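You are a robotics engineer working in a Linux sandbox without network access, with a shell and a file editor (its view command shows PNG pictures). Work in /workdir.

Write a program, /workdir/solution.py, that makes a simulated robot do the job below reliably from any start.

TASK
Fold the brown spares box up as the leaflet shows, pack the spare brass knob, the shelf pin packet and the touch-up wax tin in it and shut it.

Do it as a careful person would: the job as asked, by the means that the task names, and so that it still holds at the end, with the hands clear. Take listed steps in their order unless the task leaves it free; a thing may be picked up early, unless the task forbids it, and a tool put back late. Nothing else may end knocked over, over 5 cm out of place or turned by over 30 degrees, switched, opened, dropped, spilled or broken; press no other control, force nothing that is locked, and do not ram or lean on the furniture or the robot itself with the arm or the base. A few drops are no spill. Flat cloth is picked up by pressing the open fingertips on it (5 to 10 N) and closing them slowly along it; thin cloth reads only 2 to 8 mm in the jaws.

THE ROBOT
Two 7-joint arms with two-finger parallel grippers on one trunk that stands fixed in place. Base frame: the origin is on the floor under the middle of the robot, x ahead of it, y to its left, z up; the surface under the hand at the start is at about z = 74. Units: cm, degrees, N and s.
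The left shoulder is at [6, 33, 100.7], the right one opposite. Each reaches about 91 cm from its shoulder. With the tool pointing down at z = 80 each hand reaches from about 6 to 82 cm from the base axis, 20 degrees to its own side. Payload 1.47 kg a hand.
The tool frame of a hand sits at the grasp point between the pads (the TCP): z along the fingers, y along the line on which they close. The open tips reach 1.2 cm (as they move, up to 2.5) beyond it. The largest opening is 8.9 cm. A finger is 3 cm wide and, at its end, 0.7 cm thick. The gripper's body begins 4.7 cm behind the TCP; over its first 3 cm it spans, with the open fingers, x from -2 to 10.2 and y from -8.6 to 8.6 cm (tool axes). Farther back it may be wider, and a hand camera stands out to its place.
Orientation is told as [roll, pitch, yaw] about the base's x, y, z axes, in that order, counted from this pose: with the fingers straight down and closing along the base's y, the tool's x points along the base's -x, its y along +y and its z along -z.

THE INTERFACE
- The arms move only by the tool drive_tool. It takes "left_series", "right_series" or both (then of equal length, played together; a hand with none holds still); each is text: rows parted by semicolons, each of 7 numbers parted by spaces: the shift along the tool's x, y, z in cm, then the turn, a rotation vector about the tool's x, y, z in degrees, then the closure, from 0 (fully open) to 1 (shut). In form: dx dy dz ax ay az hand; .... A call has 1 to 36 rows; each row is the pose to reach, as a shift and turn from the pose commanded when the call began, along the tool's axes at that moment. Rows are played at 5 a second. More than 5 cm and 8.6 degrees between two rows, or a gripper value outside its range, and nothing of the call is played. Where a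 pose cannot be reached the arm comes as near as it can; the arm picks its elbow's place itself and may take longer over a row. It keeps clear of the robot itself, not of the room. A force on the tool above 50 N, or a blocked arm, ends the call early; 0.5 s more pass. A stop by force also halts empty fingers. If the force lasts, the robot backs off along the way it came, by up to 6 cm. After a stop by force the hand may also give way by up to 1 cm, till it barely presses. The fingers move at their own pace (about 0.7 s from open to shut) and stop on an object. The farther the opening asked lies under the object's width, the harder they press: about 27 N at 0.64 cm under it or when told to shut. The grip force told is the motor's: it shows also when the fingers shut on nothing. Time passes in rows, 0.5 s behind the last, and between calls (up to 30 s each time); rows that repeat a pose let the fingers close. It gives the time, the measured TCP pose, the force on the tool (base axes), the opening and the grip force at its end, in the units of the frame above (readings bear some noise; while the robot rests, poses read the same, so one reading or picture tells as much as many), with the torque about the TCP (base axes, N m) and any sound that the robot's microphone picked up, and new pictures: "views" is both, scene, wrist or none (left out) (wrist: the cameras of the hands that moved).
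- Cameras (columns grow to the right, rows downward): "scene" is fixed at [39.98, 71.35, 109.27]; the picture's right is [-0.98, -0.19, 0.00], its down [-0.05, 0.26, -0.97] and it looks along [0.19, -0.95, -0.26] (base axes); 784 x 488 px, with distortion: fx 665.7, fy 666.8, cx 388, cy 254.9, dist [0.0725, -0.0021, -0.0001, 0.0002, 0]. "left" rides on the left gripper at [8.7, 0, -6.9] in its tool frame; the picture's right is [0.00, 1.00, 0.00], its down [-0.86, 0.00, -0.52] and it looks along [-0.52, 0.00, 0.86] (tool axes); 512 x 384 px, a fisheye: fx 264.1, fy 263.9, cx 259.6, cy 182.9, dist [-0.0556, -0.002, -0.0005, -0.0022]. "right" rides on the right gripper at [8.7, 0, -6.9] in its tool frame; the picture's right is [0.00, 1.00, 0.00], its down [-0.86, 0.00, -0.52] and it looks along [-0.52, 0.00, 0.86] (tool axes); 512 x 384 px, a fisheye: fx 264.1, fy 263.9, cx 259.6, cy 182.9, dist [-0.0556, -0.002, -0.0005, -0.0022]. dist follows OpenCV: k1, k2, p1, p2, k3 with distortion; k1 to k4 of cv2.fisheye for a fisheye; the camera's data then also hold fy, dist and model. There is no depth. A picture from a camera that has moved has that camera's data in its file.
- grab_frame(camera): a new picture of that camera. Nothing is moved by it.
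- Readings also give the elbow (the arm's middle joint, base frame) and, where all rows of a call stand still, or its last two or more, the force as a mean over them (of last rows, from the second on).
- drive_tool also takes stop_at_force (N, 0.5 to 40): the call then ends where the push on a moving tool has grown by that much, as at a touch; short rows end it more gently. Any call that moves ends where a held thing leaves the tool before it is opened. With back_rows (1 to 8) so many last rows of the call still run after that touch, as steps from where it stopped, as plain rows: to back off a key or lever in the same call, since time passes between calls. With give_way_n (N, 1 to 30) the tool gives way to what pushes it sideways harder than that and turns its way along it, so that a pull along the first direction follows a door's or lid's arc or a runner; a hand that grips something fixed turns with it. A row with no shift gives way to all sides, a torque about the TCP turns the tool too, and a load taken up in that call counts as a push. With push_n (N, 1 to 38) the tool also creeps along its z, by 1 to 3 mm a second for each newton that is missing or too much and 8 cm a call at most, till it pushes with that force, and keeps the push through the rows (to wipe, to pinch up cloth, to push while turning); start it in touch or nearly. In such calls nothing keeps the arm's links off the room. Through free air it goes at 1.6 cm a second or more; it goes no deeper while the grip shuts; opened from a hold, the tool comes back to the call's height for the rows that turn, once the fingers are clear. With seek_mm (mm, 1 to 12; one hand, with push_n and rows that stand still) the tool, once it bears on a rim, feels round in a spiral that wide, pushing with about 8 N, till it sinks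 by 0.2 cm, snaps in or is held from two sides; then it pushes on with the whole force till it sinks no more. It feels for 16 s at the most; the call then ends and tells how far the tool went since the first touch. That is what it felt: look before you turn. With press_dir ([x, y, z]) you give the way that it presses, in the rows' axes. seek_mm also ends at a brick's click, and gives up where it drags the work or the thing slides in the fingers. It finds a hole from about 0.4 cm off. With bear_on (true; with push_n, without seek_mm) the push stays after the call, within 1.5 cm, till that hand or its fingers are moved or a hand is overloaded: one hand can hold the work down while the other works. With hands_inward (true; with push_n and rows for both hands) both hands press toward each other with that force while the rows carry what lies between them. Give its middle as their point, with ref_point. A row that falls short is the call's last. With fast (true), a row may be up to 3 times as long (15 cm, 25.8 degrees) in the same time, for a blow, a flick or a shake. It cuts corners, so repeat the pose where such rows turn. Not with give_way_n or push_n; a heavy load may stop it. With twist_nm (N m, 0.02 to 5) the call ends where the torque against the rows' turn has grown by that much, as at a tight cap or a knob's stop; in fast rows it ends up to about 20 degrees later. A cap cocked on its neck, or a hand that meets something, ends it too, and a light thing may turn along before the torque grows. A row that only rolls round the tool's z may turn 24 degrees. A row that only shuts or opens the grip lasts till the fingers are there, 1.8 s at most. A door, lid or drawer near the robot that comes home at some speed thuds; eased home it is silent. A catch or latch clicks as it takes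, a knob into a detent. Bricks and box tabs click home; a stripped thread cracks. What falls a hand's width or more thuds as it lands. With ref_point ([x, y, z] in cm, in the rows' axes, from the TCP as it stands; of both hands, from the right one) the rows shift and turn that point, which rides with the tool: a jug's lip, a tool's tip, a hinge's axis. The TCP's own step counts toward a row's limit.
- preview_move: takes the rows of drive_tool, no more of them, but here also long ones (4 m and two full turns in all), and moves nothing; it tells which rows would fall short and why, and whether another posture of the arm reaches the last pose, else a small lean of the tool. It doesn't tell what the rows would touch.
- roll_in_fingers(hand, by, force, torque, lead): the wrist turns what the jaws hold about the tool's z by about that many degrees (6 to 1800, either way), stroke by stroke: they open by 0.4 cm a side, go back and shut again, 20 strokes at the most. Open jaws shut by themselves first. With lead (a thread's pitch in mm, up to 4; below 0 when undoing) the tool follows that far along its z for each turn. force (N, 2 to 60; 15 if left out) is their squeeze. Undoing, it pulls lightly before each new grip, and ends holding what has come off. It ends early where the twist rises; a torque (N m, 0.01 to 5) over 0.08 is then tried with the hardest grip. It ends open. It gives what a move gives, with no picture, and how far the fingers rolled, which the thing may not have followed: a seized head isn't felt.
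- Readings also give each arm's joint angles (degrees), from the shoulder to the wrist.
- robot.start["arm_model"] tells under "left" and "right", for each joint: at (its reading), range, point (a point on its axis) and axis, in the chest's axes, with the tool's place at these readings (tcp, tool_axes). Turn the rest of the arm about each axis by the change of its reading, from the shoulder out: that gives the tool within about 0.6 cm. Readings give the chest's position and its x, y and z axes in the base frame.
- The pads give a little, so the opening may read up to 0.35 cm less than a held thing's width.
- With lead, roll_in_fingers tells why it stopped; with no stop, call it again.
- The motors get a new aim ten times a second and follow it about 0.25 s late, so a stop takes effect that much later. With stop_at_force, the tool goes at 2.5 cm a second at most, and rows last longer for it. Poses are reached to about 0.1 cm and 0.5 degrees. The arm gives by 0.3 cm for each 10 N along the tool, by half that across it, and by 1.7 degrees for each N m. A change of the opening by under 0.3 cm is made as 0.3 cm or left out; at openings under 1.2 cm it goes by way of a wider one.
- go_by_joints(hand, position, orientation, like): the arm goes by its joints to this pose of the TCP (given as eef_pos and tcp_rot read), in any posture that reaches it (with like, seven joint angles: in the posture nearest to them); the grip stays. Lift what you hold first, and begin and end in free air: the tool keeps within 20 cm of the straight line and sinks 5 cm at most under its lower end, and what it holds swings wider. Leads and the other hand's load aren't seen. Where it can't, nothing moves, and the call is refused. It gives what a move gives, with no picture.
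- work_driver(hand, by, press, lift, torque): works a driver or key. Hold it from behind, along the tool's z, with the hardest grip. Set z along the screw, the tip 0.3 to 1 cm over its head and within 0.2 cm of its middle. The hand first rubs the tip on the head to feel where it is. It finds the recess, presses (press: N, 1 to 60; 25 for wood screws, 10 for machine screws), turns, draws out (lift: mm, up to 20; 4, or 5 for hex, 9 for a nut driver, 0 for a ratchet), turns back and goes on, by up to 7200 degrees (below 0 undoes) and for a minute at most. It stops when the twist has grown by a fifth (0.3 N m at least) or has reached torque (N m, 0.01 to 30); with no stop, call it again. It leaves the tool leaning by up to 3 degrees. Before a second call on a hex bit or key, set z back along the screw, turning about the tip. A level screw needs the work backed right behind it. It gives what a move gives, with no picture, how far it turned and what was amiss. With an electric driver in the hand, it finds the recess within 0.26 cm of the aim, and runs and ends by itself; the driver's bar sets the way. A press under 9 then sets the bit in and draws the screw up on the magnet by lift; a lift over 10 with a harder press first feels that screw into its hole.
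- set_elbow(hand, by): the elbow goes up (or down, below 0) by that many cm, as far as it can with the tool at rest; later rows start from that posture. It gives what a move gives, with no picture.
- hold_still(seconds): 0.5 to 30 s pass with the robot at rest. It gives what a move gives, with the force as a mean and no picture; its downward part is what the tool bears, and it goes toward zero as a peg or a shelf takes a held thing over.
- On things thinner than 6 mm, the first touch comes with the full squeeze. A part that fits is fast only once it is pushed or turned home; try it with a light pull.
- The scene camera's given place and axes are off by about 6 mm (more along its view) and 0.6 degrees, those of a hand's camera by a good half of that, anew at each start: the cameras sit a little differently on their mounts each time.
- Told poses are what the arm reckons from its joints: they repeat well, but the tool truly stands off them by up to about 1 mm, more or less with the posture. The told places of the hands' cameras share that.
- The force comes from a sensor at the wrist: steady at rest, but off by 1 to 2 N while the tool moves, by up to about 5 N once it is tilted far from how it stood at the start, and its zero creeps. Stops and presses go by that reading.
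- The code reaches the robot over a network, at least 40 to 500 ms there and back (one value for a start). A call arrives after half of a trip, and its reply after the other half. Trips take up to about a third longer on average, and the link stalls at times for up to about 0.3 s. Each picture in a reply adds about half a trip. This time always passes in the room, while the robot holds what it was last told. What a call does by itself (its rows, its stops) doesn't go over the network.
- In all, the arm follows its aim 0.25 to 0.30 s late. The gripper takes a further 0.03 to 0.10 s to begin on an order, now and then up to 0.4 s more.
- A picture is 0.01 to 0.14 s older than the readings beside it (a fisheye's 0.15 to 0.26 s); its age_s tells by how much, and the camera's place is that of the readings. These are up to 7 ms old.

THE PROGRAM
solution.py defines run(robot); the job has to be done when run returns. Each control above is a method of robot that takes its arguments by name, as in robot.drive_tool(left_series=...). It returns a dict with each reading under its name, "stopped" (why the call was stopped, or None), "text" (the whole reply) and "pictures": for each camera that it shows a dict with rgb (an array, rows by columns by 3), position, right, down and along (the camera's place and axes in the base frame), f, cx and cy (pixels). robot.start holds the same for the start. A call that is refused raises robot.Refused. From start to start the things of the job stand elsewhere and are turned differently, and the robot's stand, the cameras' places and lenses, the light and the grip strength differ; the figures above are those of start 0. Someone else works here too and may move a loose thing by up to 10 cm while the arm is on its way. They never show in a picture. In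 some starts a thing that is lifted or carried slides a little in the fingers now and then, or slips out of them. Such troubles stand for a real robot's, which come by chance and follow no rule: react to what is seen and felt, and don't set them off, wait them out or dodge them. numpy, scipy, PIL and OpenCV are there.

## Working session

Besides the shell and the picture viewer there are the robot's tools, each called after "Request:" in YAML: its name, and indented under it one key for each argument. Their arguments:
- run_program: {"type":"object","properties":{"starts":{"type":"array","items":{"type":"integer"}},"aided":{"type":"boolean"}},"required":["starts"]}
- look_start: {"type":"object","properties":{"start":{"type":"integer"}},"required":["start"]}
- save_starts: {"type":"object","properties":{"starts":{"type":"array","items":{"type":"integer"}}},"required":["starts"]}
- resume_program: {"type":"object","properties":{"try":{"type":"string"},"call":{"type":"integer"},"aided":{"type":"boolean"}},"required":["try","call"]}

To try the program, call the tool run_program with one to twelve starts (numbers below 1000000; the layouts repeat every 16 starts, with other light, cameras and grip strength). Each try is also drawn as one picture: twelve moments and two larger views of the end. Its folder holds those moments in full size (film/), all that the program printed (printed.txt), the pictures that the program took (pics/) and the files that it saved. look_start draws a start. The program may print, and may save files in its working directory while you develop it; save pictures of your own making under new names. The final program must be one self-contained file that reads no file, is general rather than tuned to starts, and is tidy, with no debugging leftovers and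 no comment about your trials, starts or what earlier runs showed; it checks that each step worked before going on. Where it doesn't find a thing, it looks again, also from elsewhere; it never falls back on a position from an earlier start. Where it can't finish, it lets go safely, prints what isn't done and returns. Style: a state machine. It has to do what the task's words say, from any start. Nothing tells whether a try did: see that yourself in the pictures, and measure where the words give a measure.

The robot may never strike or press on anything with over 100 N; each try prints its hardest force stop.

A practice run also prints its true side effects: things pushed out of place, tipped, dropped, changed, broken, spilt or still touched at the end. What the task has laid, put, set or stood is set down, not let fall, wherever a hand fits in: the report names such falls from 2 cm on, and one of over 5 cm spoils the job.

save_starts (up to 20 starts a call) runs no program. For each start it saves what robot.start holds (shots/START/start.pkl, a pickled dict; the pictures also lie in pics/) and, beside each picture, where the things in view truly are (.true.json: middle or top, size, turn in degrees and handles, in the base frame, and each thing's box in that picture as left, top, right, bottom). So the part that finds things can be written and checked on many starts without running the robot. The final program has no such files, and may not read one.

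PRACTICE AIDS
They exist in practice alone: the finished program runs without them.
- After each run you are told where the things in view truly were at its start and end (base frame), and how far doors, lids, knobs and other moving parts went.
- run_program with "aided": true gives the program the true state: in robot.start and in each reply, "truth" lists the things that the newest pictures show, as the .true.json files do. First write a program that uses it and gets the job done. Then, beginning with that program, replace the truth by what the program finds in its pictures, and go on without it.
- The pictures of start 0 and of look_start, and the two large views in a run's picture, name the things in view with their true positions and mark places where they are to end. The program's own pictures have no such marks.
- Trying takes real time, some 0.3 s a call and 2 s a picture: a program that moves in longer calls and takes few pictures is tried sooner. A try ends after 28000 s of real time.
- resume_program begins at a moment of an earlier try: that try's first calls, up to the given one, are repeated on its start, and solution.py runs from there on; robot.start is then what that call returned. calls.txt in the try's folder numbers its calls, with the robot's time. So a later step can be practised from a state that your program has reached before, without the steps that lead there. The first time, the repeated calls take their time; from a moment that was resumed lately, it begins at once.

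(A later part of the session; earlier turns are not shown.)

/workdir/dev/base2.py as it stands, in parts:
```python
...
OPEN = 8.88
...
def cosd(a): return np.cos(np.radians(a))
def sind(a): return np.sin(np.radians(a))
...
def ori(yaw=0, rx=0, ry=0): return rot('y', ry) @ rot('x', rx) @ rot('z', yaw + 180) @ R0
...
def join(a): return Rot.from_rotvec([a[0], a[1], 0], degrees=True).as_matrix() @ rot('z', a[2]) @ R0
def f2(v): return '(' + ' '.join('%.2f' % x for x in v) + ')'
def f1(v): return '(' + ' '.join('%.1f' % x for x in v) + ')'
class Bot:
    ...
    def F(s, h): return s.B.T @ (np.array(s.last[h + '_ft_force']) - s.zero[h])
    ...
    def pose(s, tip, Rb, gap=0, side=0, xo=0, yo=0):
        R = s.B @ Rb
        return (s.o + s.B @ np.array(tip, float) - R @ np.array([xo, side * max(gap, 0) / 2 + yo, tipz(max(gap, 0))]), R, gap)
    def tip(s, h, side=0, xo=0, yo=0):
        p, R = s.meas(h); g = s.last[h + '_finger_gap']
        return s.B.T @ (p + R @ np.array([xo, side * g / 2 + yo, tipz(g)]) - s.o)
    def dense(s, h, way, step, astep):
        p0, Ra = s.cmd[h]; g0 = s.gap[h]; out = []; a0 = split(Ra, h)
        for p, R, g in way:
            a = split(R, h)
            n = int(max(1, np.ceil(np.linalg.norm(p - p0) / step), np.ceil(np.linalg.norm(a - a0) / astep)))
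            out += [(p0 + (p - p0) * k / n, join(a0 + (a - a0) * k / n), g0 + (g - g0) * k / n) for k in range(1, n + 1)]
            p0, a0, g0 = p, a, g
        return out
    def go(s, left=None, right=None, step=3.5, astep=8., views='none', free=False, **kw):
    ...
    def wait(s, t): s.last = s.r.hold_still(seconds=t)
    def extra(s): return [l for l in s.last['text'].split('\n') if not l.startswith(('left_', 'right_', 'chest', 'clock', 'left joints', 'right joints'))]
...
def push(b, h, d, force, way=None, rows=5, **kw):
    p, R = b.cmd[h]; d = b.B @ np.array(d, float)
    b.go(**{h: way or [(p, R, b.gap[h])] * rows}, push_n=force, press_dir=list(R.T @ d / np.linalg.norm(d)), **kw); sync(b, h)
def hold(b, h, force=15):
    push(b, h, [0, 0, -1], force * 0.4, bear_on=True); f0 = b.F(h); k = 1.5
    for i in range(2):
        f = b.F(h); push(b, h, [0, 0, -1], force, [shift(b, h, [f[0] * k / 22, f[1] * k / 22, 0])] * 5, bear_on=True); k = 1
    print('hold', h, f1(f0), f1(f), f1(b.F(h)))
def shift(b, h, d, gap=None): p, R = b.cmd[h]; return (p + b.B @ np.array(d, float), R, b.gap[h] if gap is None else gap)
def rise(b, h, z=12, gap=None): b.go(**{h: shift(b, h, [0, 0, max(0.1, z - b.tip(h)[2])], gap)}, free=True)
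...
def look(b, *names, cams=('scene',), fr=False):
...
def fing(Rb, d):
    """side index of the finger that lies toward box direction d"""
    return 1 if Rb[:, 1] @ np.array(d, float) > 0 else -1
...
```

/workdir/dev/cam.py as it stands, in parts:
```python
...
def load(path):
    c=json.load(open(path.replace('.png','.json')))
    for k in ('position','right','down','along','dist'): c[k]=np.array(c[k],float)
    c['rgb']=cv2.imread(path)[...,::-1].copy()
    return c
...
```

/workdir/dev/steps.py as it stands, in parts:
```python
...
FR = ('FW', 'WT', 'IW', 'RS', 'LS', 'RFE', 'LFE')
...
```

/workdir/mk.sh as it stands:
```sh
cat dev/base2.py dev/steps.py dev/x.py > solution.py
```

Request:
resume_program:
  try: "026_start8"
  call: 147
  aided: true

```text
start 8: the program ran to its end; ended at 249 s after 27 calls; force stops 0; side effects: spares box front is still touched; spares box inner is still touched; spares box right back ear is still touched; spares box left back ear is still touched; picture: runs/028_start8/film.png
truly, at the start (base frame, cm): brown spares box middle [48.3, -14.8, 74.1], turned 169.0 degrees; spare brass knob middle [55.2, 18.6, 75.8], turned 115.0 degrees; brown spares box inside top [48.2, -14.9, 74.3], turned 169.0 degrees; shelf pin packet middle [48.1, 15.3, 75.3], turned 121.0 degrees; touch-up wax tin middle [41.1, 12.0, 75.3], turned 115.0 degrees; brown spares box right side middle [37.9, -12.7, 74.1], turned to -0.0 degrees (shut 90.0, open 0.0); brown spares box front wall middle [50.2, -5.4, 74.1], turned to -0.0 degrees (shut 90.0, open 0.0); spares dish middle [48.1, 15.3, 74.7], turned 115.0 degrees; brown spares box back wall middle [46.4, -24.1, 74.1], turned to -0.0 degrees (shut 90.0, open 0.0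); brown spares box right front ear middle [39.9, -3.1, 74.1], turned to -0.0 degrees (shut 90.0, open 0.0); brown spares box right back ear middle [36.0, -22.0, 74.1], turned to 0.0 degrees (shut 90.0, open 0.0); brown spares box wall top middle [50.7, -2.7, 74.1], turned to -0.0 degrees (shut 90.0, open 0.0); brown spares box left side middle [58.6, -16.8, 74.1], turned to -0.0 degrees (shut 90.0, open 0.0); brown spares box inner wall middle [51.2, 0.0, 74.1], turned to 0.0 degrees (shut 90.0, open 0.0); brown spares box left front ear middle [60.5, -7.3, 74.1], turned to -0.0 degrees (shut 90.0, open 0.0); brown spares box left back ear middle [56.7, -26.2, 74.1], turned to 0.0 degrees (shut 90.0, open 0.0)
truly, at the end (base frame, cm): brown spares box middle [47.7, -14.2, 74.2], turned 168.0 degrees; brown spares box inside top [47.6, -14.4, 74.3], turned 168.0 degrees; shelf pin packet middle [48.1, 15.3, 75.3], turned 121.0 degrees; touch-up wax tin middle [41.1, 12.0, 75.3], turned 115.0 degrees; brown spares box wall top middle [49.1, -7.5, 79.1], turned to 70.4 degrees (shut 90.0, open 0.0); brown spares box inner wall middle [49.1, -7.8, 76.8], turned to 109.7 degrees (shut 90.0, open 0.0); brown spares box front wall middle [49.2, -7.2, 76.6], turned to 90.0 degrees (shut 90.0, open 0.0); brown spares box back wall middle [45.6, -23.5, 74.2], turned to 0.0 degrees (shut 90.0, open 0.0); brown spares box left back ear middle [51.5, -21.8, 76.5], turned to 93.8 degrees (shut 90.0, open 0.0); brown spares box left front ear middle [54.2, -8.6, 76.5], turned to 89.6 degrees (shut 90.0, open 0.0); brown spares box right front ear middle [44.1, -6.4, 76.5], turned to 89.6 degrees (shut 90.0, open 0.0); brown spares box right back ear middle [41.0, -19.5, 76.5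], turned to 93.4 degrees (shut 90.0, open 0.0); brown spares box left side middle [55.6, -15.9, 76.6], turned to 91.8 degrees (shut 90.0, open 0.0); brown spares box right side middle [39.7, -12.5, 76.6], turned to 90.8 degrees (shut 90.0, open 0.0); brown spares box lid middle [43.7, -32.4, 74.2], turned to -0.0 degrees (shut 90.0, open 0.0); brown spares box left lid wing middle [53.0, -34.7, 74.2], turned to 0.0 degrees (shut 90.0, open 0.0)
truly, parts that move: brown spares box right side turns from 90 (shut) to 0 (open) degrees: -0 at the start, -0 to 92 on the way, 90.8 at the end; brown spares box front wall turns from 90 (shut) to 0 (open) degrees: -0 at the start, -0 to 90.5 on the way, 90 at the end; brown spares box back wall turns from 90 (shut) to 0 (open) degrees: -0 at the start, -0 to 1.8 on the way, 0 at the end; brown spares box right front ear turns from 90 (shut) to 0 (open) degrees: -0 at the start, -0 to 90 on the way, 89.6 at the end; brown spares box right back ear turns from 90 (shut) to 0 (open) degrees: 0 at the start, 0 to 97.2 on the way, 93.4 at the end; brown spares box wall top turns from 90 (shut) to 0 (open) degrees: -0 at the start, -0 to 97.9 on the way, 70.4 at the end; brown spares box left side turns from 90 (shut) to 0 (open) degrees: -0 at the start, -0 to 92 on the way, 91.8 at the end; brown spares box inner wall turns from 90 (shut) to 0 (open) degrees: 0 at the start, 0 to 109.7 on the way, 109.7 at the end
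BW=0 FW=90 IW=22 L=0 LBE=93 LFE=90 LLW=0 LS=92 RBE=95 RFE=90 RS=92 WT=70 box=[47.7, -14.6, 74.1] 168.0 0
start (0.6 -0.1 5.1) (-0.02 -2.85 5.05) 6.54 1.8 FW=90 IW=22 RS=92 WT=70 box=[47.7, -14.6, 74.1] 168.0 0 ['taken']
105 (-0.9 0.5 5.8) (-0.01 -2.86 4.38) 6.19 1.6 FW=90 IW=31 RS=92 WT=73 box=[47.7, -14.6, 74.1] 168.0 0 []
120 (-0.1 0.1 3.7) (0.07 -3.48 3.15) 3.95 0.7 FW=90 IW=39 RS=92 WT=85 box=[47.7, -14.6, 74.1] 168.0 0 []
135 (0.1 0.3 3.9) (0.07 -4.11 2.50) 3.25 2.8 FW=89 IW=42 RS=92 WT=94 box=[47.7, -14.6, 74.1] 168.0 0 []
148 (1.0 -0.6 5.9) (0.03 -4.62 2.03) 2.76 2.3 FW=89 IW=50 RS=92 WT=98 box=[47.7, -14.6, 74.1] 168.0 0 []
160 (2.8 -0.3 5.5) (0.03 -5.24 1.78) 2.13 24.8 FW=89 IW=62 RS=92 WT=95 box=[47.7, -14.6, 74.1] 168.0 0 []
170 (-0.2 3.1 2.4) (0.08 -5.60 1.58) 2.03 14.8 FW=89 IW=77 RS=91 WT=87 box=[47.7, -14.3, 74.1] 168.0 0 []
180 (0.6 2.0 2.5) (0.11 -6.21 1.59) 1.5 16.4 FW=89 IW=95 RS=91 WT=76 box=[47.6, -14.2, 74.1] 168.0 0 []
186 (0.8 -2.0 0.3) (0.06 -6.78 1.60) 0.94 12.5 FW=90 IW=110 RS=91 WT=70 box=[47.7, -14.2, 74.2] 168.0 0 []
```

```bash
cd /workdir && tail -1 runs/028_start8/calls.txt; cat > dev/x.py <<'E'
def run(robot):
    b = Bot(robot); print(look(b, fr=True)); h='left'; R=ori(0); f=fing(R,[0,-1,0])
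    st = lambda *a: print(*a, f1(b.F(h)), f2(b.tip(h, f)), b.last['left_finger_gap'], b.last['left_gripper_force'], look(b, *FR[:4], cams=('scene', 'right')), b.extra())
    st('start'); b.gap['left']=0.6
    for i in range(3):
        b.go(left=shift(b,h,[0,0,-0.3]),step=0.15); st(i)
    b.go(left=shift(b,h,[0,0,0],3)); st('open')
    rise(b,'left'); rise(b,'right'); print(look(b,cams=('scene','left','right')))
E
sh mk.sh
```

```text
174 248.7 s grab_frame
```

Request:
resume_program:
  try: "028_start8"
  call: 174
  aided: true

```text
start 8: the program ran to its end; ended at 259 s after 20 calls; force stops 0; side effects: none; picture: runs/029_start8/film.png
truly, at the start (base frame, cm): brown spares box middle [48.3, -14.8, 74.1], turned 169.0 degrees; spare brass knob middle [55.2, 18.6, 75.8], turned 115.0 degrees; brown spares box inside top [48.2, -14.9, 74.3], turned 169.0 degrees; shelf pin packet middle [48.1, 15.3, 75.3], turned 121.0 degrees; touch-up wax tin middle [41.1, 12.0, 75.3], turned 115.0 degrees; brown spares box right side middle [37.9, -12.7, 74.1], turned to -0.0 degrees (shut 90.0, open 0.0); brown spares box front wall middle [50.2, -5.4, 74.1], turned to -0.0 degrees (shut 90.0, open 0.0); spares dish middle [48.1, 15.3, 74.7], turned 115.0 degrees; brown spares box back wall middle [46.4, -24.1, 74.1], turned to -0.0 degrees (shut 90.0, open 0.0); brown spares box right front ear middle [39.9, -3.1, 74.1], turned to -0.0 degrees (shut 90.0, open 0.0); brown spares box right back ear middle [36.0, -22.0, 74.1], turned to 0.0 degrees (shut 90.0, open 0.0); brown spares box wall top middle [50.7, -2.7, 74.1], turned to -0.0 degrees (shut 90.0, open 0.0); brown spares box left side middle [58.6, -16.8, 74.1], turned to -0.0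 degrees (shut 90.0, open 0.0); brown spares box inner wall middle [51.2, 0.0, 74.1], turned to 0.0 degrees (shut 90.0, open 0.0); brown spares box left front ear middle [60.5, -7.3, 74.1], turned to -0.0 degrees (shut 90.0, open 0.0); brown spares box left back ear middle [56.7, -26.2, 74.1], turned to 0.0 degrees (shut 90.0, open 0.0)
truly, at the end (base frame, cm): brown spares box middle [47.4, -14.2, 74.2], turned 167.0 degrees; spare brass knob middle [55.2, 18.6, 75.8], turned 115.0 degrees; brown spares box inside top [47.4, -14.4, 74.3], turned 167.0 degrees; shelf pin packet middle [48.1, 15.3, 75.3], turned 121.0 degrees; touch-up wax tin middle [41.1, 12.0, 75.3], turned 115.0 degrees; brown spares box wall top middle [48.9, -7.5, 79.1], turned to 71.3 degrees (shut 90.0, open 0.0); brown spares box inner wall middle [48.8, -7.9, 76.8], turned to 107.4 degrees (shut 90.0, open 0.0); brown spares box front wall middle [49.0, -7.2, 76.6], turned to 89.7 degrees (shut 90.0, open 0.0); brown spares box left back ear middle [51.2, -22.1, 76.5], turned to 88.3 degrees (shut 90.0, open 0.0); brown spares box left front ear middle [54.0, -8.7, 76.5], turned to 89.6 degrees (shut 90.0, open 0.0); brown spares box right back ear middle [40.6, -19.7, 76.6], turned to 89.0 degrees (shut 90.0, open 0.0); brown spares box right front ear middle [43.8, -6.4, 76.6], turned to 89.6 degrees (shut 90.0, open 0.0); brown spares box back wall middle [45.4, -23.6, 74.2], turned to -0.0 degrees (shut 90.0, open 0.0); brown spares box left side middle [55.3, -16.0, 76.6], turned to 91.8 degrees (shut 90.0, open 0.0); brown spares box right side middle [39.5, -12.5, 76.6], turned to 89.8 degrees (shut 90.0, open 0.0); brown spares box lid middle [43.4, -32.4, 74.2], turned to 0.0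 degrees (shut 90.0, open 0.0)
truly, parts that move: brown spares box right side turns from 90 (shut) to 0 (open) degrees: -0 at the start, -0 to 92 on the way, 89.8 at the end; brown spares box front wall turns from 90 (shut) to 0 (open) degrees: -0 at the start, -0 to 90.1 on the way, 89.7 at the end; brown spares box back wall turns from 90 (shut) to 0 (open) degrees: -0 at the start, -0 to 0.2 on the way, -0 at the end; brown spares box right front ear turns from 90 (shut) to 0 (open) degrees: -0 at the start, -0 to 90 on the way, 89.6 at the end; brown spares box right back ear turns from 90 (shut) to 0 (open) degrees: 0 at the start, 0 to 97.2 on the way, 89 at the end; brown spares box wall top turns from 90 (shut) to 0 (open) degrees: -0 at the start, -0 to 97.9 on the way, 71.3 at the end; brown spares box left side turns from 90 (shut) to 0 (open) degrees: -0 at the start, -0 to 92 on the way, 91.8 at the end; brown spares box inner wall turns from 90 (shut) to 0 (open) degrees: 0 at the start, 0 to 109.7 on the way, 107.4 at the end
BW=0 FW=90 IW=110 L=0 LBE=94 LF=0 LLW=0 LS=92 RBE=93 RLW=0 RS=91 WT=70 box=[47.7, -14.2, 74.2] 168.0 0
start (0.8 -2.1 0.1) (-0.04 -7.33 1.62) 0.94 12.8 FW=90 IW=110 RS=91 WT=70 box=[47.7, -14.2, 74.2] 168.0 0 ['taken']
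0 (1.4 -2.2 3.4) (-0.04 -7.30 1.62) 0.94 12.2 FW=90 IW=110 RS=91 WT=70 box=[47.7, -14.2, 74.1] 168.0 0 []
1 (3.7 -4.3 9.1) (-0.04 -7.28 1.62) 0.94 12.4 FW=90 IW=110 RS=91 WT=70 box=[47.7, -14.2, 74.1] 168.0 0 []
2 (5.4 -5.9 14.0) (-0.07 -7.21 1.59) 0.94 12.6 FW=90 IW=110 RS=91 WT=71 box=[47.7, -14.3, 74.1] 168.0 0 []
open (0.1 -0.1 0.2) (-0.05 -8.29 1.62) 3.08 0.0 FW=90 IW=108 RS=91 WT=71 box=[47.7, -14.3, 74.1] 168.0 0 []
BW=0 FW=90 IW=107 L=0 LBE=88 LFE=90 LS=92 RBE=89 RFE=90 RS=90 WT=71 box=[47.4, -14.2, 74.2] 167.0 0
```

```bash
cd /workdir && tail -1 runs/029_start8/calls.txt; cat > dev/x.py <<'E'
def run(robot):
    b = Bot(robot); print(look(b, fr=True)); h='left'; R=ori(0)
    st = lambda *a: print(*a, f1(b.F(h)), f2(b.tip(h)), look(b, *FR[:4], cams=('scene', 'right')), b.extra())
    b.go(right=b.pose([0,6,12],ori(90,-25),OPEN),free=True)
    b.go(left=b.pose([0,-6.7,7],R,0),free=True); b.go(left=b.pose([0,-6.7,5.6],R,0),free=True); st('start')
    for F in (5,10,20,30):
        push(b,h,[0,0,-1],F,rows=8); print(b.extra()); st(F)
    rise(b,'left'); print(look(b,cams=('scene','left','right')))
E
sh mk.sh
```

```text
194 258.7 s grab_frame
```

Request:
resume_program:
  try: "029_start8"
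  call: 194
  aided: true

```text
start 8: the program ran to its end; ended at 274 s after 22 calls; force stops 0; side effects: none; picture: runs/030_start8/film.png
truly, at the start (base frame, cm): brown spares box middle [48.3, -14.8, 74.1], turned 169.0 degrees; spare brass knob middle [55.2, 18.6, 75.8], turned 115.0 degrees; brown spares box inside top [48.2, -14.9, 74.3], turned 169.0 degrees; shelf pin packet middle [48.1, 15.3, 75.3], turned 121.0 degrees; touch-up wax tin middle [41.1, 12.0, 75.3], turned 115.0 degrees; brown spares box right side middle [37.9, -12.7, 74.1], turned to -0.0 degrees (shut 90.0, open 0.0); brown spares box front wall middle [50.2, -5.4, 74.1], turned to -0.0 degrees (shut 90.0, open 0.0); spares dish middle [48.1, 15.3, 74.7], turned 115.0 degrees; brown spares box back wall middle [46.4, -24.1, 74.1], turned to -0.0 degrees (shut 90.0, open 0.0); brown spares box right front ear middle [39.9, -3.1, 74.1], turned to -0.0 degrees (shut 90.0, open 0.0); brown spares box right back ear middle [36.0, -22.0, 74.1], turned to 0.0 degrees (shut 90.0, open 0.0); brown spares box wall top middle [50.7, -2.7, 74.1], turned to -0.0 degrees (shut 90.0, open 0.0); brown spares box left side middle [58.6, -16.8, 74.1], turned to -0.0 degrees (shut 90.0, open 0.0); brown spares box inner wall middle [51.2, 0.0, 74.1], turned to 0.0 degrees (shut 90.0, open 0.0); brown spares box left front ear middle [60.5, -7.3, 74.1], turned to -0.0 degrees (shut 90.0, open 0.0); brown spares box left back ear middle [56.7, -26.2, 74.1], turned to 0.0 degrees (shut 90.0, open 0.0)
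truly, at the end (base frame, cm): brown spares box middle [47.4, -14.2, 74.2], turned 168.0 degrees; spare brass knob middle [55.2, 18.6, 75.8], turned 115.0 degrees; brown spares box inside top [47.4, -14.4, 74.3], turned 168.0 degrees; shelf pin packet middle [48.1, 15.3, 75.3], turned 121.0 degrees; touch-up wax tin middle [41.1, 12.0, 75.3], turned 115.0 degrees; brown spares box wall top middle [48.9, -7.5, 79.0], turned to 89.9 degrees (shut 90.0, open 0.0); brown spares box inner wall middle [48.8, -7.9, 76.6], turned to 89.2 degrees (shut 90.0, open 0.0); brown spares box front wall middle [49.0, -7.2, 76.6], turned to 89.4 degrees (shut 90.0, open 0.0); brown spares box left front ear middle [54.1, -8.7, 76.6], turned to 89.6 degrees (shut 90.0, open 0.0); brown spares box right front ear middle [43.8, -6.4, 76.6], turned to 89.6 degrees (shut 90.0, open 0.0); brown spares box right back ear middle [40.6, -19.7, 76.6], turned to 88.8 degrees (shut 90.0, open 0.0); brown spares box left back ear middle [51.3, -22.1, 76.6], turned to 88.1 degrees (shut 90.0, open 0.0); brown spares box back wall middle [45.4, -23.6, 74.2], turned to -0.0 degrees (shut 90.0, open 0.0); brown spares box left side middle [55.4, -16.0, 76.6], turned to 89.3 degrees (shut 90.0, open 0.0); brown spares box right side middle [39.5, -12.4, 76.6], turned to 89.3 degrees (shut 90.0, open 0.0); brown spares box lid middle [43.4, -32.4, 74.2], turned to 0.0 degrees (shut 90.0, open 0.0)
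truly, parts that move: brown spares box right side turns from 90 (shut) to 0 (open) degrees: -0 at the start, -0 to 90.8 on the way, 89.3 at the end; brown spares box front wall turns from 90 (shut) to 0 (open) degrees: -0 at the start, -0 to 90.6 on the way, 89.4 at the end; brown spares box back wall turns from 90 (shut) to 0 (open) degrees: -0 at the start, -0 to -0 on the way, -0 at the end; brown spares box right front ear turns from 90 (shut) to 0 (open) degrees: -0 at the start, -0 to 90.2 on the way, 89.6 at the end; brown spares box right back ear turns from 90 (shut) to 0 (open) degrees: 0 at the start, 0 to 94.4 on the way, 88.8 at the end; brown spares box wall top turns from 90 (shut) to 0 (open) degrees: -0 at the start, -0 to 89.9 on the way, 89.9 at the end; brown spares box left side turns from 90 (shut) to 0 (open) degrees: -0 at the start, -0 to 91.8 on the way, 89.3 at the end; brown spares box inner wall turns from 90 (shut) to 0 (open) degrees: 0 at the start, 0 to 109.7 on the way, 89.2 at the end
BW=0 FW=90 IW=107 L=0 LBE=88 LFE=90 LS=92 RBE=89 RFE=90 RS=90 WT=71 box=[47.4, -14.2, 74.2] 167.0 0
start (0.0 0.0 0.0) (-0.07 -6.73 5.57) FW=90 IW=107 RS=90 WT=71 box=[47.4, -14.2, 74.2] 167.0 0 []
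[]
5 (1.6 -1.4 5.1) (-0.11 -6.70 5.26) FW=90 IW=107 RS=90 WT=72 box=[47.5, -14.2, 74.1] 167.0 0 []
[]
10 (1.6 -2.6 8.9) (-0.11 -6.69 5.24) FW=90 IW=106 RS=90 WT=72 box=[47.5, -14.2, 74.1] 167.0 0 []
  >> ['heard: click, click']
['heard: click, click']
20 (5.2 -3.4 19.6) (-0.12 -6.55 5.10) FW=91 IW=93 RS=89 WT=86 box=[47.5, -14.2, 74.1] 167.0 0 ['heard: click, click']
[]
30 (9.2 -7.0 28.7) (-0.13 -6.54 5.05) FW=91 IW=89 RS=89 WT=90 box=[47.5, -14.3, 74.1] 167.0 0 []
OFF left [-0.18  0.37 -0.76] (-0.1 0.2 0.1)
BW=0 FW=89 IW=89 L=0 LBE=88 LFE=90 LS=89 RBE=89 RFE=90 RS=89 WT=90 box=[47.4, -14.2, 74.2] 168.0 0
```

```bash
cd /workdir
tail -1 runs/030_start8/calls.txt; ls runs/030_start8/pics | tail -8; python3 - <<'E'
import cv2,glob,numpy as np
fs=sorted(glob.glob('runs/030_start8/pics/*.png'))[-3:]
ims=[cv2.imread(f) for f in fs]; print(fs)
ims=[cv2.resize(i,(int(i.shape[1]*384/i.shape[0]),384)) for i in ims]
cv2.imwrite('v/a.png',np.hstack(ims))
E
```

```text
216 273.6 s grab_frame
254_right.json
254_right.png
256_scene.json
256_scene.png
257_left.json
257_left.png
258_right.json
258_right.png
['runs/030_start8/pics/256_scene.png', 'runs/030_start8/pics/257_left.png', 'runs/030_start8/pics/258_right.png']
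```

View /workdir/v/a.png

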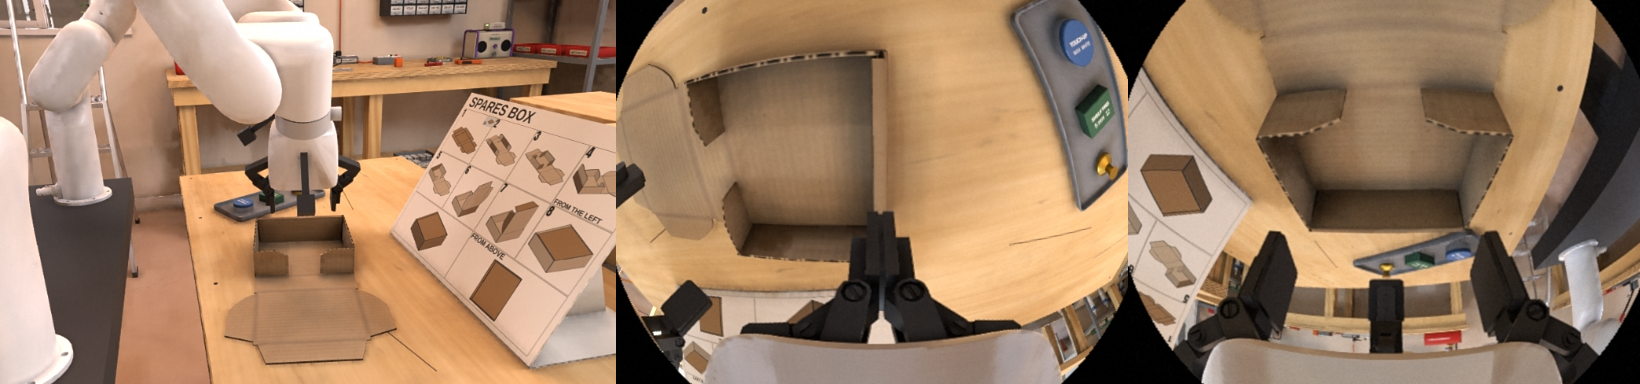

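```bash
cd /workdir
cat >> dev/steps.py <<'E'
EX = np.array([1., 0, 0])
def lidframe(bw, l):
    f = bw + l
    return np.array([0, 7.16 + 4.8 * cosd(bw), 0.15 + 4.8 * sind(bw)]), np.array([0, cosd(f), sind(f)]), np.array([0, -sind(f), cosd(f)])
def axes(x, z): return np.column_stack([x, np.cross(z, x), z])
BK = ('BW', 'L', 'LF', 'RLW', 'LLW')
def hold_tray(b):
    h = 'left'; R = ori(90, 20)
    b.go(left=b.pose([0, -1.5, 12], R, OPEN), free=True); b.go(left=b.pose([0, -1.5, 1.3], R, OPEN), step=2); hold(b, h, 25)
def lift_back(b):
    h = 'right'; L = 21.95
    def P(y, z, lean=0): return b.pose([0, y, z], ori(-90, -lean), 0, xo=1.5)
    st = lambda *a: print(*a, f1(b.F(h)), f2(b.tip(h, xo=1.5)), look(b, *BK))
    b.go(right=P(30.2, 10), free=True); b.go(right=P(30.2, 0.6), free=True); b.go(right=[P(30.2, -0.05), P(29.2, -0.05)], step=0.3)
    push(b, h, [0, -1, 0], 5); st('pushed')
    for z0, z1, l0, l1 in ((0, 1.0, 0, 10), (1.0, 2.1, 10, 35)):
        base = b.cmd[h][0] - P(7.16 + np.sqrt(L * L - z0 * z0), z0, l0)[0]; base[2] = 0
        way = [P(7.16 + np.sqrt(L * L - z * z), z, l) for z, l in zip(np.linspace(z0, z1, 7)[1:], np.linspace(l0, l1, 7)[1:])]
        push(b, h, [0, -1, 0], 5, [(p + base, R, g) for p, R, g in way]); st(z1)
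    def A(a):
        r = np.interp(a, [6, 8, 13, 30, 60], [21.7, 20.7, 19.5, 17.5, 16])
        return P(7.16 + r * cosd(a) + 0.15 * sind(a), 0.15 + r * sind(a), np.interp(a, [6, 8], [40, 48]))
    for a0, a1 in ((6, 8), (8, 30), (30, 70), (70, 102)):
        b.go(right=[A(a) for a in np.linspace(a0, a1, 8)[1:]], step=1.2, astep=4); st(a1)
    b.wait(5)
    b.go(right=[A(a) for a in np.linspace(102, 45, 8)], step=2); st('rest')
    b.go(right=[P(26, 11, 48), P(27, 22, 40)], free=True)
def twist_wing(b, sx, bw=55, l=5, top=110):
    h = 'right'; o, u, n = lidframe(bw, l)
    def P(a, gap, back=0, lam=25):
        w = cosd(a) * sx * EX + sind(a) * n; z = -(cosd(lam) * u + sind(lam) * w); R = axes(sind(lam) * u - cosd(lam) * w, z)
        p, R, _ = b.pose(o + sx * 7.67 * EX + 9 * u + 2.4 * w - back * z, R, 0)
        return p, R, gap
    st = lambda *a: print(*a, f1(b.F(h)), b.last['right_finger_gap'], b.last['right_gripper_force'], look(b, *BK))
    b.go(right=P(0, OPEN, 11), free=True); b.go(right=P(0, OPEN), free=True); st('around'); print(b.last['right_joint angles'])
    b.go(right=[P(0, g) for g in (7, 5, 3, 1.5, 0, 0)]); st('grip')
    for a0, a1 in ((0, 30), (30, 70), (70, top)):
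        b.go(right=[P(a, 0) for a in np.linspace(a0, a1, 8)[1:]]); st(a1)
    b.wait(2); print(b.last['right_joint angles'])
    b.go(right=[P(a, 0) for a in np.linspace(top, 65, 8)[1:]] + [P(65, 3)] * 2 + [P(65, 3, 11)], free=True); st('rest')
E
cat > dev/x.py <<'E'
def run(robot):
    b = Bot(robot); print(look(b, fr=True)); b.gap={'left':0,'right':OPEN}
    b.go(right=b.pose([0,25,14],ori(0),0),free=True)
    hold_tray(b); print(look(b, fr=True)); lift_back(b); twist_wing(b,-1)
E
sh mk.sh
```

```text
(no output)
```

Request:
resume_program:
  try: "030_start8"
  call: 216
  aided: true

```text
start 8: the program ran to its end; ended at 359 s after 46 calls; force stops 0; side effects: spares box is still touched; spares box right side is still touched; picture: runs/031_start8/film.png
truly, at the start (base frame, cm): brown spares box middle [48.3, -14.8, 74.1], turned 169.0 degrees; spare brass knob middle [55.2, 18.6, 75.8], turned 115.0 degrees; brown spares box inside top [48.2, -14.9, 74.3], turned 169.0 degrees; shelf pin packet middle [48.1, 15.3, 75.3], turned 121.0 degrees; touch-up wax tin middle [41.1, 12.0, 75.3], turned 115.0 degrees; brown spares box right side middle [37.9, -12.7, 74.1], turned to -0.0 degrees (shut 90.0, open 0.0); brown spares box front wall middle [50.2, -5.4, 74.1], turned to -0.0 degrees (shut 90.0, open 0.0); spares dish middle [48.1, 15.3, 74.7], turned 115.0 degrees; brown spares box back wall middle [46.4, -24.1, 74.1], turned to -0.0 degrees (shut 90.0, open 0.0); brown spares box right front ear middle [39.9, -3.1, 74.1], turned to -0.0 degrees (shut 90.0, open 0.0); brown spares box right back ear middle [36.0, -22.0, 74.1], turned to 0.0 degrees (shut 90.0, open 0.0); brown spares box wall top middle [50.7, -2.7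, 74.1], turned to -0.0 degrees (shut 90.0, open 0.0); brown spares box left side middle [58.6, -16.8, 74.1], turned to -0.0 degrees (shut 90.0, open 0.0); brown spares box inner wall middle [51.2, 0.0, 74.1], turned to 0.0 degrees (shut 90.0, open 0.0); brown spares box left front ear middle [60.5, -7.3, 74.1], turned to -0.0 degrees (shut 90.0, open 0.0); brown spares box left back ear middle [56.7, -26.2, 74.1], turned to 0.0 degrees (shut 90.0, open 0.0)
truly, at the end (base frame, cm): brown spares box middle [49.8, -14.7, 74.1], turned 178.0 degrees; spare brass knob middle [55.2, 18.6, 75.8], turned 115.0 degrees; brown spares box inside top [49.8, -14.8, 74.3], turned 178.0 degrees; shelf pin packet middle [48.1, 15.3, 75.3], turned 121.0 degrees; touch-up wax tin middle [41.1, 12.0, 75.3], turned 115.0 degrees; brown spares box inner wall middle [50.0, -8.2, 76.6], turned to 89.3 degrees (shut 90.0, open 0.0); brown spares box front wall middle [50.1, -7.5, 76.6], turned to 89.4 degrees (shut 90.0, open 0.0); brown spares box wall top middle [50.0, -7.8, 79.0], turned to 89.9 degrees (shut 90.0, open 0.0); brown spares box right side middle [41.6, -14.4, 76.6], turned to 89.1 degrees (shut 90.0, open 0.0); brown spares box left side middle [58.0, -14.9, 76.6], turned to 89.2 degrees (shut 90.0, open 0.0); brown spares box right back ear middle [44.1, -21.3, 76.6], turned to 88.6 degrees (shut 90.0, open 0.0); brown spares box lid flap middle [49.2, -30.7, 91.6], turned to 23.1 degrees (shut 90.0, open 0.0); brown spares box back wall middle [49.5, -23.5, 75.9], turned to 45.1 degrees (shut 90.0, open 0.0); brown spares box left back ear middle [55.0, -21.8, 76.6], turned to 88.1 degrees (shut 90.0, open 0.0); brown spares box left lid wing middle [57.5, -29.9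, 83.2], turned to -72.0 degrees (shut 90.0, open 0.0); brown spares box lid middle [49.3, -27.9, 83.6], turned to 20.8 degrees (shut 90.0, open 0.0)
truly, parts that move: brown spares box right side turns from 90 (shut) to 0 (open) degrees: -0 at the start, -0 to 89.8 on the way, 89.1 at the end; brown spares box front wall turns from 90 (shut) to 0 (open) degrees: -0 at the start, -0 to 90.6 on the way, 89.4 at the end; brown spares box back wall turns from 90 (shut) to 0 (open) degrees: -0 at the start, -0 to 90.5 on the way, 45.1 at the end; brown spares box right front ear turns from 90 (shut) to 0 (open) degrees: -0 at the start, -0 to 90.2 on the way, 89.6 at the end; brown spares box right back ear turns from 90 (shut) to 0 (open) degrees: 0 at the start, 0 to 90 on the way, 88.6 at the end; brown spares box wall top turns from 90 (shut) to 0 (open) degrees: -0 at the start, -0 to 89.9 on the way, 89.9 at the end; brown spares box left side turns from 90 (shut) to 0 (open) degrees: -0 at the start, -0 to 91.8 on the way, 89.2 at the end; brown spares box inner wall turns from 90 (shut) to 0 (open) degrees: 0 at the start, 0 to 107.4 on the way, 89.3 at the end
BW=0 FW=89 IW=89 L=0 LBE=88 LFE=90 LS=89 RBE=89 RFE=90 RS=89 WT=90 box=[47.4, -14.2, 74.2] 168.0 0
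hold left (2.6 -2.6 9.6) (4.8 -4.6 25.0) (2.0 -1.2 25.6)
BW=0 FW=89 IW=89 LBE=88 LF=0 LFE=90 LS=89 RBE=89 RFE=90 RS=89 WT=90 box=[47.5, -14.3, 74.1] 168.0 0
pushed (0.6 6.5 3.7) (0.03 29.14 0.02) BW=0 LF=0 box=[47.5, -14.3, 74.1] 167.0 0
1.0 (0.1 6.3 -0.1) (-0.01 29.12 0.97) BW=1 LF=0 box=[47.5, -14.3, 74.1] 167.0 0
2.1 (1.2 8.5 0.5) (-0.10 28.99 2.23) BW=2 LF=0 box=[47.5, -14.2, 74.1] 168.0 0
8 (0.4 0.3 -1.3) (0.03 27.40 3.06) BW=6 LF=1 box=[47.5, -14.2, 74.1] 168.0 0
30 (0.2 -0.2 -1.4) (0.04 22.13 8.91) L=14 LF=3 box=[47.5, -14.2, 74.1] 168.0 0
70 (-0.1 0.4 -1.2) (0.04 12.54 15.23) BW=62 L=11 LF=1 box=[47.5, -14.2, 74.1] 168.0 0
102 (3.4 13.5 2.4) (-0.13 4.29 16.00) BW=90 L=13 LF=1 box=[47.7, -14.2, 74.2] 168.0 0
rest (0.8 -0.4 -1.0) (0.03 18.85 12.04) L=1 LF=1 box=[47.7, -14.1, 74.1] 168.0 0
around (0.0 0.0 0.0) 8.89 0.0 BW=44 LLW=0 box=[47.7, -14.1, 74.1] 168.0 0
[114.3, -86.4, -84.0, 92.4, -47.5, 97.2, -143.2]
grip (1.2 -0.8 0.4) 0.28 25.1 BW=54 LLW=-1 box=[47.7, -14.1, 74.1] 168.0 0
30 (-2.0 -0.9 -0.8) 0.32 24.8 BW=55 LLW=29 box=[47.7, -14.2, 74.1] 168.0 0
  (left) 70 (-0.8 -0.1 0.0) 0.0 22.0 L=26 LF=23 LLW=-72 box=[49.8, -14.7, 74.1] 178.0 0
110 (-0.7 -0.0 -1.5) 0.0 21.7 L=25 LF=23 LLW=-72 box=[49.8, -14.7, 74.1] 178.0 0
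[97.5, -56.3, -80.9, 131.1, -62.7, 65.1, 132.6]
rest (0.0 0.0 0.0) 3.01 0.1 BW=45 LF=23 box=[49.8, -14.7, 74.1] 178.0 0
```

```bash
cd /workdir
python3 - <<'E'
import pickle,numpy as np
S=pickle.load(open('shots/8/start.pkl','rb'))
for h in ('left','right'):
    m=S['arm_model'][h]; print(h,m['range'],m['at']); print(np.round(m['point'],1).tolist()); print(np.round(m['axis'],2).tolist(), m['tcp'])
E
grep -n joints runs/0*/printed.txt | tail; grep -n "joints(b" runs/021_start8/solution.py runs/020_start8/solution.py
```

```text
left [[-175.0, 175.0], [-116.0, 118.0], [-175.0, 175.0], [-3.0, 181.0], [-175.0, 175.0], [-95.0, 178.0], [-175.0, 175.0]] [76.7, -28.8, -59.87, 123.39, -25.76, 73.69, -152.08]
[[6.0, 33.0, 0.0], [6.0, 33.0, 0.0], [2.8, 46.7, 25.7], [7.7, 45.5, 26.9], [40.1, 32.2, 24.0], [40.1, 32.2, 24.0], [46.8, 28.6, 14.4]]
[[0.0, 0.0, -1.0], [0.97, 0.23, 0.0], [0.11, -0.47, -0.88], [0.31, 0.85, -0.42], [-0.85, 0.45, 0.28], [0.47, 0.88, 0.0], [-0.0, -0.0, 1.0]] [46.79, 28.65, -0.63]
right [[-175.0, 175.0], [-116.0, 118.0], [-175.0, 175.0], [-3.0, 181.0], [-175.0, 175.0], [-95.0, 178.0], [-175.0, 175.0]] [58.25, -10.43, -28.87, 119.01, -5.33, 70.23, -148.47]
[[6.0, -33.0, 0.0], [6.0, -33.0, 0.0], [3.2, -37.5, 28.8], [7.7, -35.0, 29.6], [37.8, -17.4, 25.3], [37.8, -17.4, 25.3], [44.3, -13.4, 15.6]]
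[[0.0, 0.0, 1.0], [-0.85, 0.53, 0.0], [-0.1, -0.15, 0.98], [-0.49, 0.86, 0.09], [0.8, 0.49, -0.34], [-0.52, 0.85, -0.0], [0.0, -0.0, -1.0]] [44.27, -13.38, 0.64]
runs/006_start8/printed.txt:4:SHORT right [ 40.45 -16.26  75.78] [ 39.04 -16.06  75.55] ["right joints allow a turn about the tool's z of: [270.0, -130.0]"]
runs/010_start8/printed.txt:1:SHORT left [49.54 -8.18 76.47] [49.12 -7.79 75.32] ["left joints allow a turn about the tool's z of: [50.0, -330.0]"]
runs/010_start8/printed.txt:10:SHORT right [ 36.64 -14.58  78.45] [ 35.7  -14.86  78.  ] ["right joints allow a turn about the tool's z of: [310.0, -30.0]"]
runs/011_start8/printed.txt:1:SHORT left [ 52.25 -13.97  78.11] [ 52.35 -14.95  77.84] ["left joints allow a turn about the tool's z of: [60.0, -290.0]", "right joints allow a turn about the tool's z of: [300.0, -40.0]"]
runs/017_start8/printed.txt:2:joints left [-27.8, 10.4, 59.8, 117.9, 12.5, 50.5, -77.5] None
runs/017_start8/printed.txt:3:joints right [-2.8, -14.1, -9.9, 138.2, 26.6, 59.2, -165.9] None
runs/018_start8/printed.txt:2:joints left [-27.8, 10.4, 59.8, 117.9, 12.5, 50.5, -77.5] None
runs/018_start8/printed.txt:3:joints right [-47.6, 5.9, 35.7, 118.1, 25.3, 60.0, -164.4] None
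runs/021_start8/printed.txt:2:joints left [-27.8, 10.4, 59.8, 117.9, 12.5, 50.5, -77.5] None
runs/021_start8/printed.txt:3:joints right [-47.6, 5.9, 35.7, 118.1, 25.3, 60.0, -164.4] None
runs/021_start8/solution.py:106:def joints(b, h, pose, j7):
runs/021_start8/solution.py:168:    joints(b,'left',b.pose([4,-16,18],L),-50); joints(b,'right',b.pose([-10,18,18],ori(-30,-25)),-140)
runs/020_start8/solution.py:106:def joints(b, h, pose, j7):
```

```bash
cd /workdir
python3 - <<'E'
s=open('dev/steps.py').read()
s=s.replace("b.pose([0, -1.5, 12], R, OPEN), free=True); b.go(left=b.pose([0, -1.5, 1.3], R, OPEN)","b.pose([0, -2.5, 12], R, 7), free=True); b.go(left=b.pose([0, -2.5, 1.3], R, 7)")
s=s.replace("(70, 102)","(70, 98)").replace("np.linspace(102, 45, 8)","np.linspace(98, 50, 8)").replace("P(26, 11, 48), P(27, 22, 40)","P(25, 13, 48), P(27, 24, 40)")
s=s.replace("R = axes(sind(lam) * u - cosd(lam) * w, z)","R = axes(sx * (sind(lam) * u - cosd(lam) * w), z)")
s=s.replace("def twist_wing(b, sx, bw=55, l=5, top=110):","def twist_wing(b, sx, bw=55, l=3, top=110):")
s=s.replace("b.go(right=P(0, OPEN, 11), free=True); b.go(right=P(0, OPEN), free=True); st('around')","p, R, g = P(0, OPEN, 11); up = b.B @ u * 6\n    b.go(right=[(b.cmd[h][0] + up, b.cmd[h][1], g), (p + up, R, g), (p, R, g)], free=True); b.go(right=P(0, OPEN), free=True); st('around')")
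s+='''def twist_flap(b, top=98):
    h = 'right'
    def P(bw, a, gap, back=0):
        o, u, n = lidframe(bw, 3); w = cosd(a) * u + sind(a) * n
        p, R, _ = b.pose(o + 13.29 * u + (1.0 + back) * w, axes(-EX, -w), 0)
        return p, R, gap
    st = lambda *a: print(*a, f1(b.F(h)), b.last['right_finger_gap'], b.last['right_gripper_force'], look(b, *BK))
    p, R, g = P(48, 0, OPEN, 6); up = np.array([0, 0, 6.])
    b.go(right=[(b.cmd[h][0] + up, b.cmd[h][1], g), (p + up, R, g), (p, R, g)], free=True); b.go(right=P(48, 0, OPEN), free=True); st('around')
    b.go(right=[P(48, 0, g) for g in (7, 5, 3, 1.5, 0, 0)]); st('grip')
    for a0, a1 in ((0, 30), (30, 70), (70, top)):
        b.go(right=[P(48 - a * 0.1, a, 0) for a in np.linspace(a0, a1, 8)[1:]]); st(a1)
    print(b.last['right_joint angles'])
    b.go(right=[P(48, a, 0) for a in np.linspace(top, 55, 8)[1:]] + [P(48, 55, 3)] * 2 + [P(48, 55, 3, 7)], free=True); st('rest')
'''
open('dev/steps.py','w').write(s)
E
cat > dev/x.py <<'E'
def run(robot):
    b = Bot(robot); print(look(b, fr=True)); b.gap={'left':0,'right':OPEN}
    b.go(right=b.pose([0,25,14],ori(180),0),free=True)
    hold_tray(b); print(look(b, fr=True)); lift_back(b); twist_wing(b,-1); twist_wing(b,1); twist_flap(b); print(look(b,cams=('scene','left','right')))
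E
sh mk.sh
```

```text
(no output)
```

Request:
resume_program:
  try: "030_start8"
  call: 216
  aided: true

```text
start 8: the program crashed; ended at 320 s after 30 calls; force stops 0; side effects: spares box is still touched; picture: runs/032_start8/film.png
truly, at the start (base frame, cm): brown spares box middle [48.3, -14.8, 74.1], turned 169.0 degrees; spare brass knob middle [55.2, 18.6, 75.8], turned 115.0 degrees; brown spares box inside top [48.2, -14.9, 74.3], turned 169.0 degrees; shelf pin packet middle [48.1, 15.3, 75.3], turned 121.0 degrees; touch-up wax tin middle [41.1, 12.0, 75.3], turned 115.0 degrees; brown spares box right side middle [37.9, -12.7, 74.1], turned to -0.0 degrees (shut 90.0, open 0.0); brown spares box front wall middle [50.2, -5.4, 74.1], turned to -0.0 degrees (shut 90.0, open 0.0); spares dish middle [48.1, 15.3, 74.7], turned 115.0 degrees; brown spares box back wall middle [46.4, -24.1, 74.1], turned to -0.0 degrees (shut 90.0, open 0.0); brown spares box right front ear middle [39.9, -3.1, 74.1], turned to -0.0 degrees (shut 90.0, open 0.0); brown spares box right back ear middle [36.0, -22.0, 74.1], turned to 0.0 degrees (shut 90.0, open 0.0); brown spares box wall top middle [50.7, -2.7, 74.1], turned to -0.0 degrees (shut 90.0, open 0.0); brown spares box left side middle [58.6, -16.8, 74.1], turned to -0.0 degrees (shut 90.0, open 0.0); brown spares box inner wall middle [51.2, 0.0, 74.1], turned to 0.0 degrees (shut 90.0, open 0.0); brown spares box left front ear middle [60.5, -7.3, 74.1], turned to -0.0 degrees (shut 90.0, open 0.0); brown spares box left back ear middle [56.7, -26.2, 74.1], turned to 0.0 degrees (shut 90.0, open 0.0)
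truly, at the end (base frame, cm): brown spares box middle [47.6, -14.1, 74.1], turned 168.0 degrees; spare brass knob middle [55.2, 18.6, 75.8], turned 115.0 degrees; brown spares box inside top [47.6, -14.2, 74.3], turned 168.0 degrees; shelf pin packet middle [48.1, 15.3, 75.3], turned 121.0 degrees; touch-up wax tin middle [41.1, 12.0, 75.3], turned 115.0 degrees; brown spares box inner wall middle [49.0, -7.7, 76.6], turned to 89.3 degrees (shut 90.0, open 0.0); brown spares box front wall middle [49.2, -7.0, 76.6], turned to 89.4 degrees (shut 90.0, open 0.0); brown spares box wall top middle [49.1, -7.4, 79.0], turned to 89.9 degrees (shut 90.0, open 0.0); brown spares box right front ear middle [44.0, -6.2, 76.6], turned to 89.6 degrees (shut 90.0, open 0.0); brown spares box right side middle [39.6, -12.3, 76.6], turned to 89.3 degrees (shut 90.0, open 0.0); brown spares box left side middle [55.6, -15.8, 76.6], turned to 89.3 degrees (shut 90.0, open 0.0); brown spares box right back ear middle [40.8, -19.6, 76.6], turned to 88.9 degrees (shut 90.0, open 0.0); brown spares box left back ear middle [51.5, -22.0, 76.6], turned to 88.1 degrees (shut 90.0, open 0.0); brown spares box back wall middle [45.7, -22.8, 75.8], turned to 43.5 degrees (shut 90.0, open 0.0); brown spares box lid flap middle [43.0, -35.2, 88.1], turned to 1.4 degrees (shut 90.0, open 0.0); brown spares box lid middle [44.3, -29.1, 82.1], turned to 0.4 degrees (shut 90.0, open 0.0)
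truly, parts that move: brown spares box right side turns from 90 (shut) to 0 (open) degrees: -0 at the start, -0 to 89.3 on the way, 89.3 at the end; brown spares box front wall turns from 90 (shut) to 0 (open) degrees: -0 at the start, -0 to 89.4 on the way, 89.4 at the end; brown spares box back wall turns from 90 (shut) to 0 (open) degrees: -0 at the start, -0 to 90.5 on the way, 43.5 at the end; brown spares box right front ear turns from 90 (shut) to 0 (open) degrees: -0 at the start, -0 to 89.6 on the way, 89.6 at the end; brown spares box right back ear turns from 90 (shut) to 0 (open) degrees: 0 at the start, 0 to 88.9 on the way, 88.9 at the end; brown spares box wall top turns from 90 (shut) to 0 (open) degrees: -0 at the start, -0 to 89.9 on the way, 89.9 at the end; brown spares box left side turns from 90 (shut) to 0 (open) degrees: -0 at the start, -0 to 89.3 on the way, 89.3 at the end; brown spares box inner wall turns from 90 (shut) to 0 (open) degrees: 0 at the start, 0 to 89.3 on the way, 89.3 at the end
BW=0 FW=89 IW=89 L=0 LBE=88 LFE=90 LS=89 RBE=89 RFE=90 RS=89 WT=90 box=[47.4, -14.2, 74.2] 168.0 0
hold left (2.5 -2.5 10.1) (5.0 -4.5 26.3) (3.5 -1.7 25.7)
BW=0 FW=89 IW=89 LBE=88 LF=0 LFE=90 LS=89 RBE=89 RFE=90 RS=89 WT=90 box=[47.5, -14.2, 74.1] 167.0 0
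pushed (1.1 6.9 2.7) (-0.07 29.21 0.01) L=0 LF=0 box=[47.5, -14.2, 74.1] 167.0 0
1.0 (0.8 6.6 -0.9) (-0.03 29.16 1.01) L=2 LF=0 box=[47.5, -14.2, 74.1] 167.0 0
2.1 (0.3 8.4 -0.1) (-0.14 29.09 2.19) BW=2 LF=0 box=[47.5, -14.2, 74.1] 168.0 0
8 (0.8 -0.0 -1.6) (0.15 27.43 2.98) L=6 LF=1 box=[47.6, -14.0, 74.1] 168.0 0
30 (0.8 0.4 -1.9) (0.13 22.15 8.89) L=14 LF=3 box=[47.6, -14.0, 74.1] 168.0 0
70 (1.3 0.4 -1.2) (0.10 12.46 15.18) L=12 LF=1 RLW=0 box=[47.6, -14.0, 74.1] 168.0 0
98 (1.6 0.6 -1.0) (0.06 4.82 15.98) BW=90 L=11 LF=1 RLW=0 box=[47.6, -14.0, 74.1] 168.0 0
rest (1.3 -0.6 -1.5) (0.05 17.65 12.78) L=1 LF=1 box=[47.6, -14.1, 74.1] 168.0 0
Traceback (most recent call last):
  File "solution.py", line 238, in run
    hold_tray(b); print(look(b, fr=True)); lift_back(b); twist_wing(b,-1); twist_wing(b,1); twist_flap(b); print(look(b,cams=('scene','left','right')))
                                                         ~~~~~~~~~~^^^^^^
  File "solution.py", line 215, in twist_wing
    b.go(right=[(b.cmd[h][0] + up, b.cmd[h][1], g), (p + up, R, g), (p, R, g)], free=True); b.go(right=P(0, OPEN), free=True); st('around'); print(b.last['right_joint angles'])
    ~~~~^^^^^^^^^^^^^^^^^^^^^^^^^^^^^^^^^^^^^^^^^^^^^^^^^^^^^^^^^^^^^^^^^^^^^^^^^^^^^^^^^^
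  File "solution.py", line 60, in go
    s.last = s.r.drive_tool(**args, views=views if j == n else 'none', **kw)
             ~~~~~~~~~~~~~~^^^^^^^^^^^^^^^^^^^^^^^^^^^^^^^^^^^^^^^^^^^^^^^^^
Refused: row 3 steps farther than a row can; nothing moved
```

```bash
cd /workdir && python3 - <<'E'
s=open('dev/base2.py').read()
s=s.replace("            out += [(p0","            while max(Rot.from_matrix(join(a0 + (a - a0) * k / n).T @ join(a0 + (a - a0) * (k + 1) / n)).magnitude() for k in range(n)) > np.radians(8.3): n += 1\n            out += [(p0")
open('dev/base2.py','w').write(s)
E
cat > dev/x.py <<'E'
def run(robot):
    b = Bot(robot); print(look(b, fr=True)); b.gap={'left':7,'right':0}
    twist_wing(b,-1,50); twist_wing(b,1,50); twist_flap(b); print(look(b,cams=('scene','left','right')))
E
sh mk.sh; tail -3 runs/032_start8/calls.txt
```

```text
243 318.0 s drive_tool
244 318.1 s grab_frame
245 320.2 s drive_tool
```

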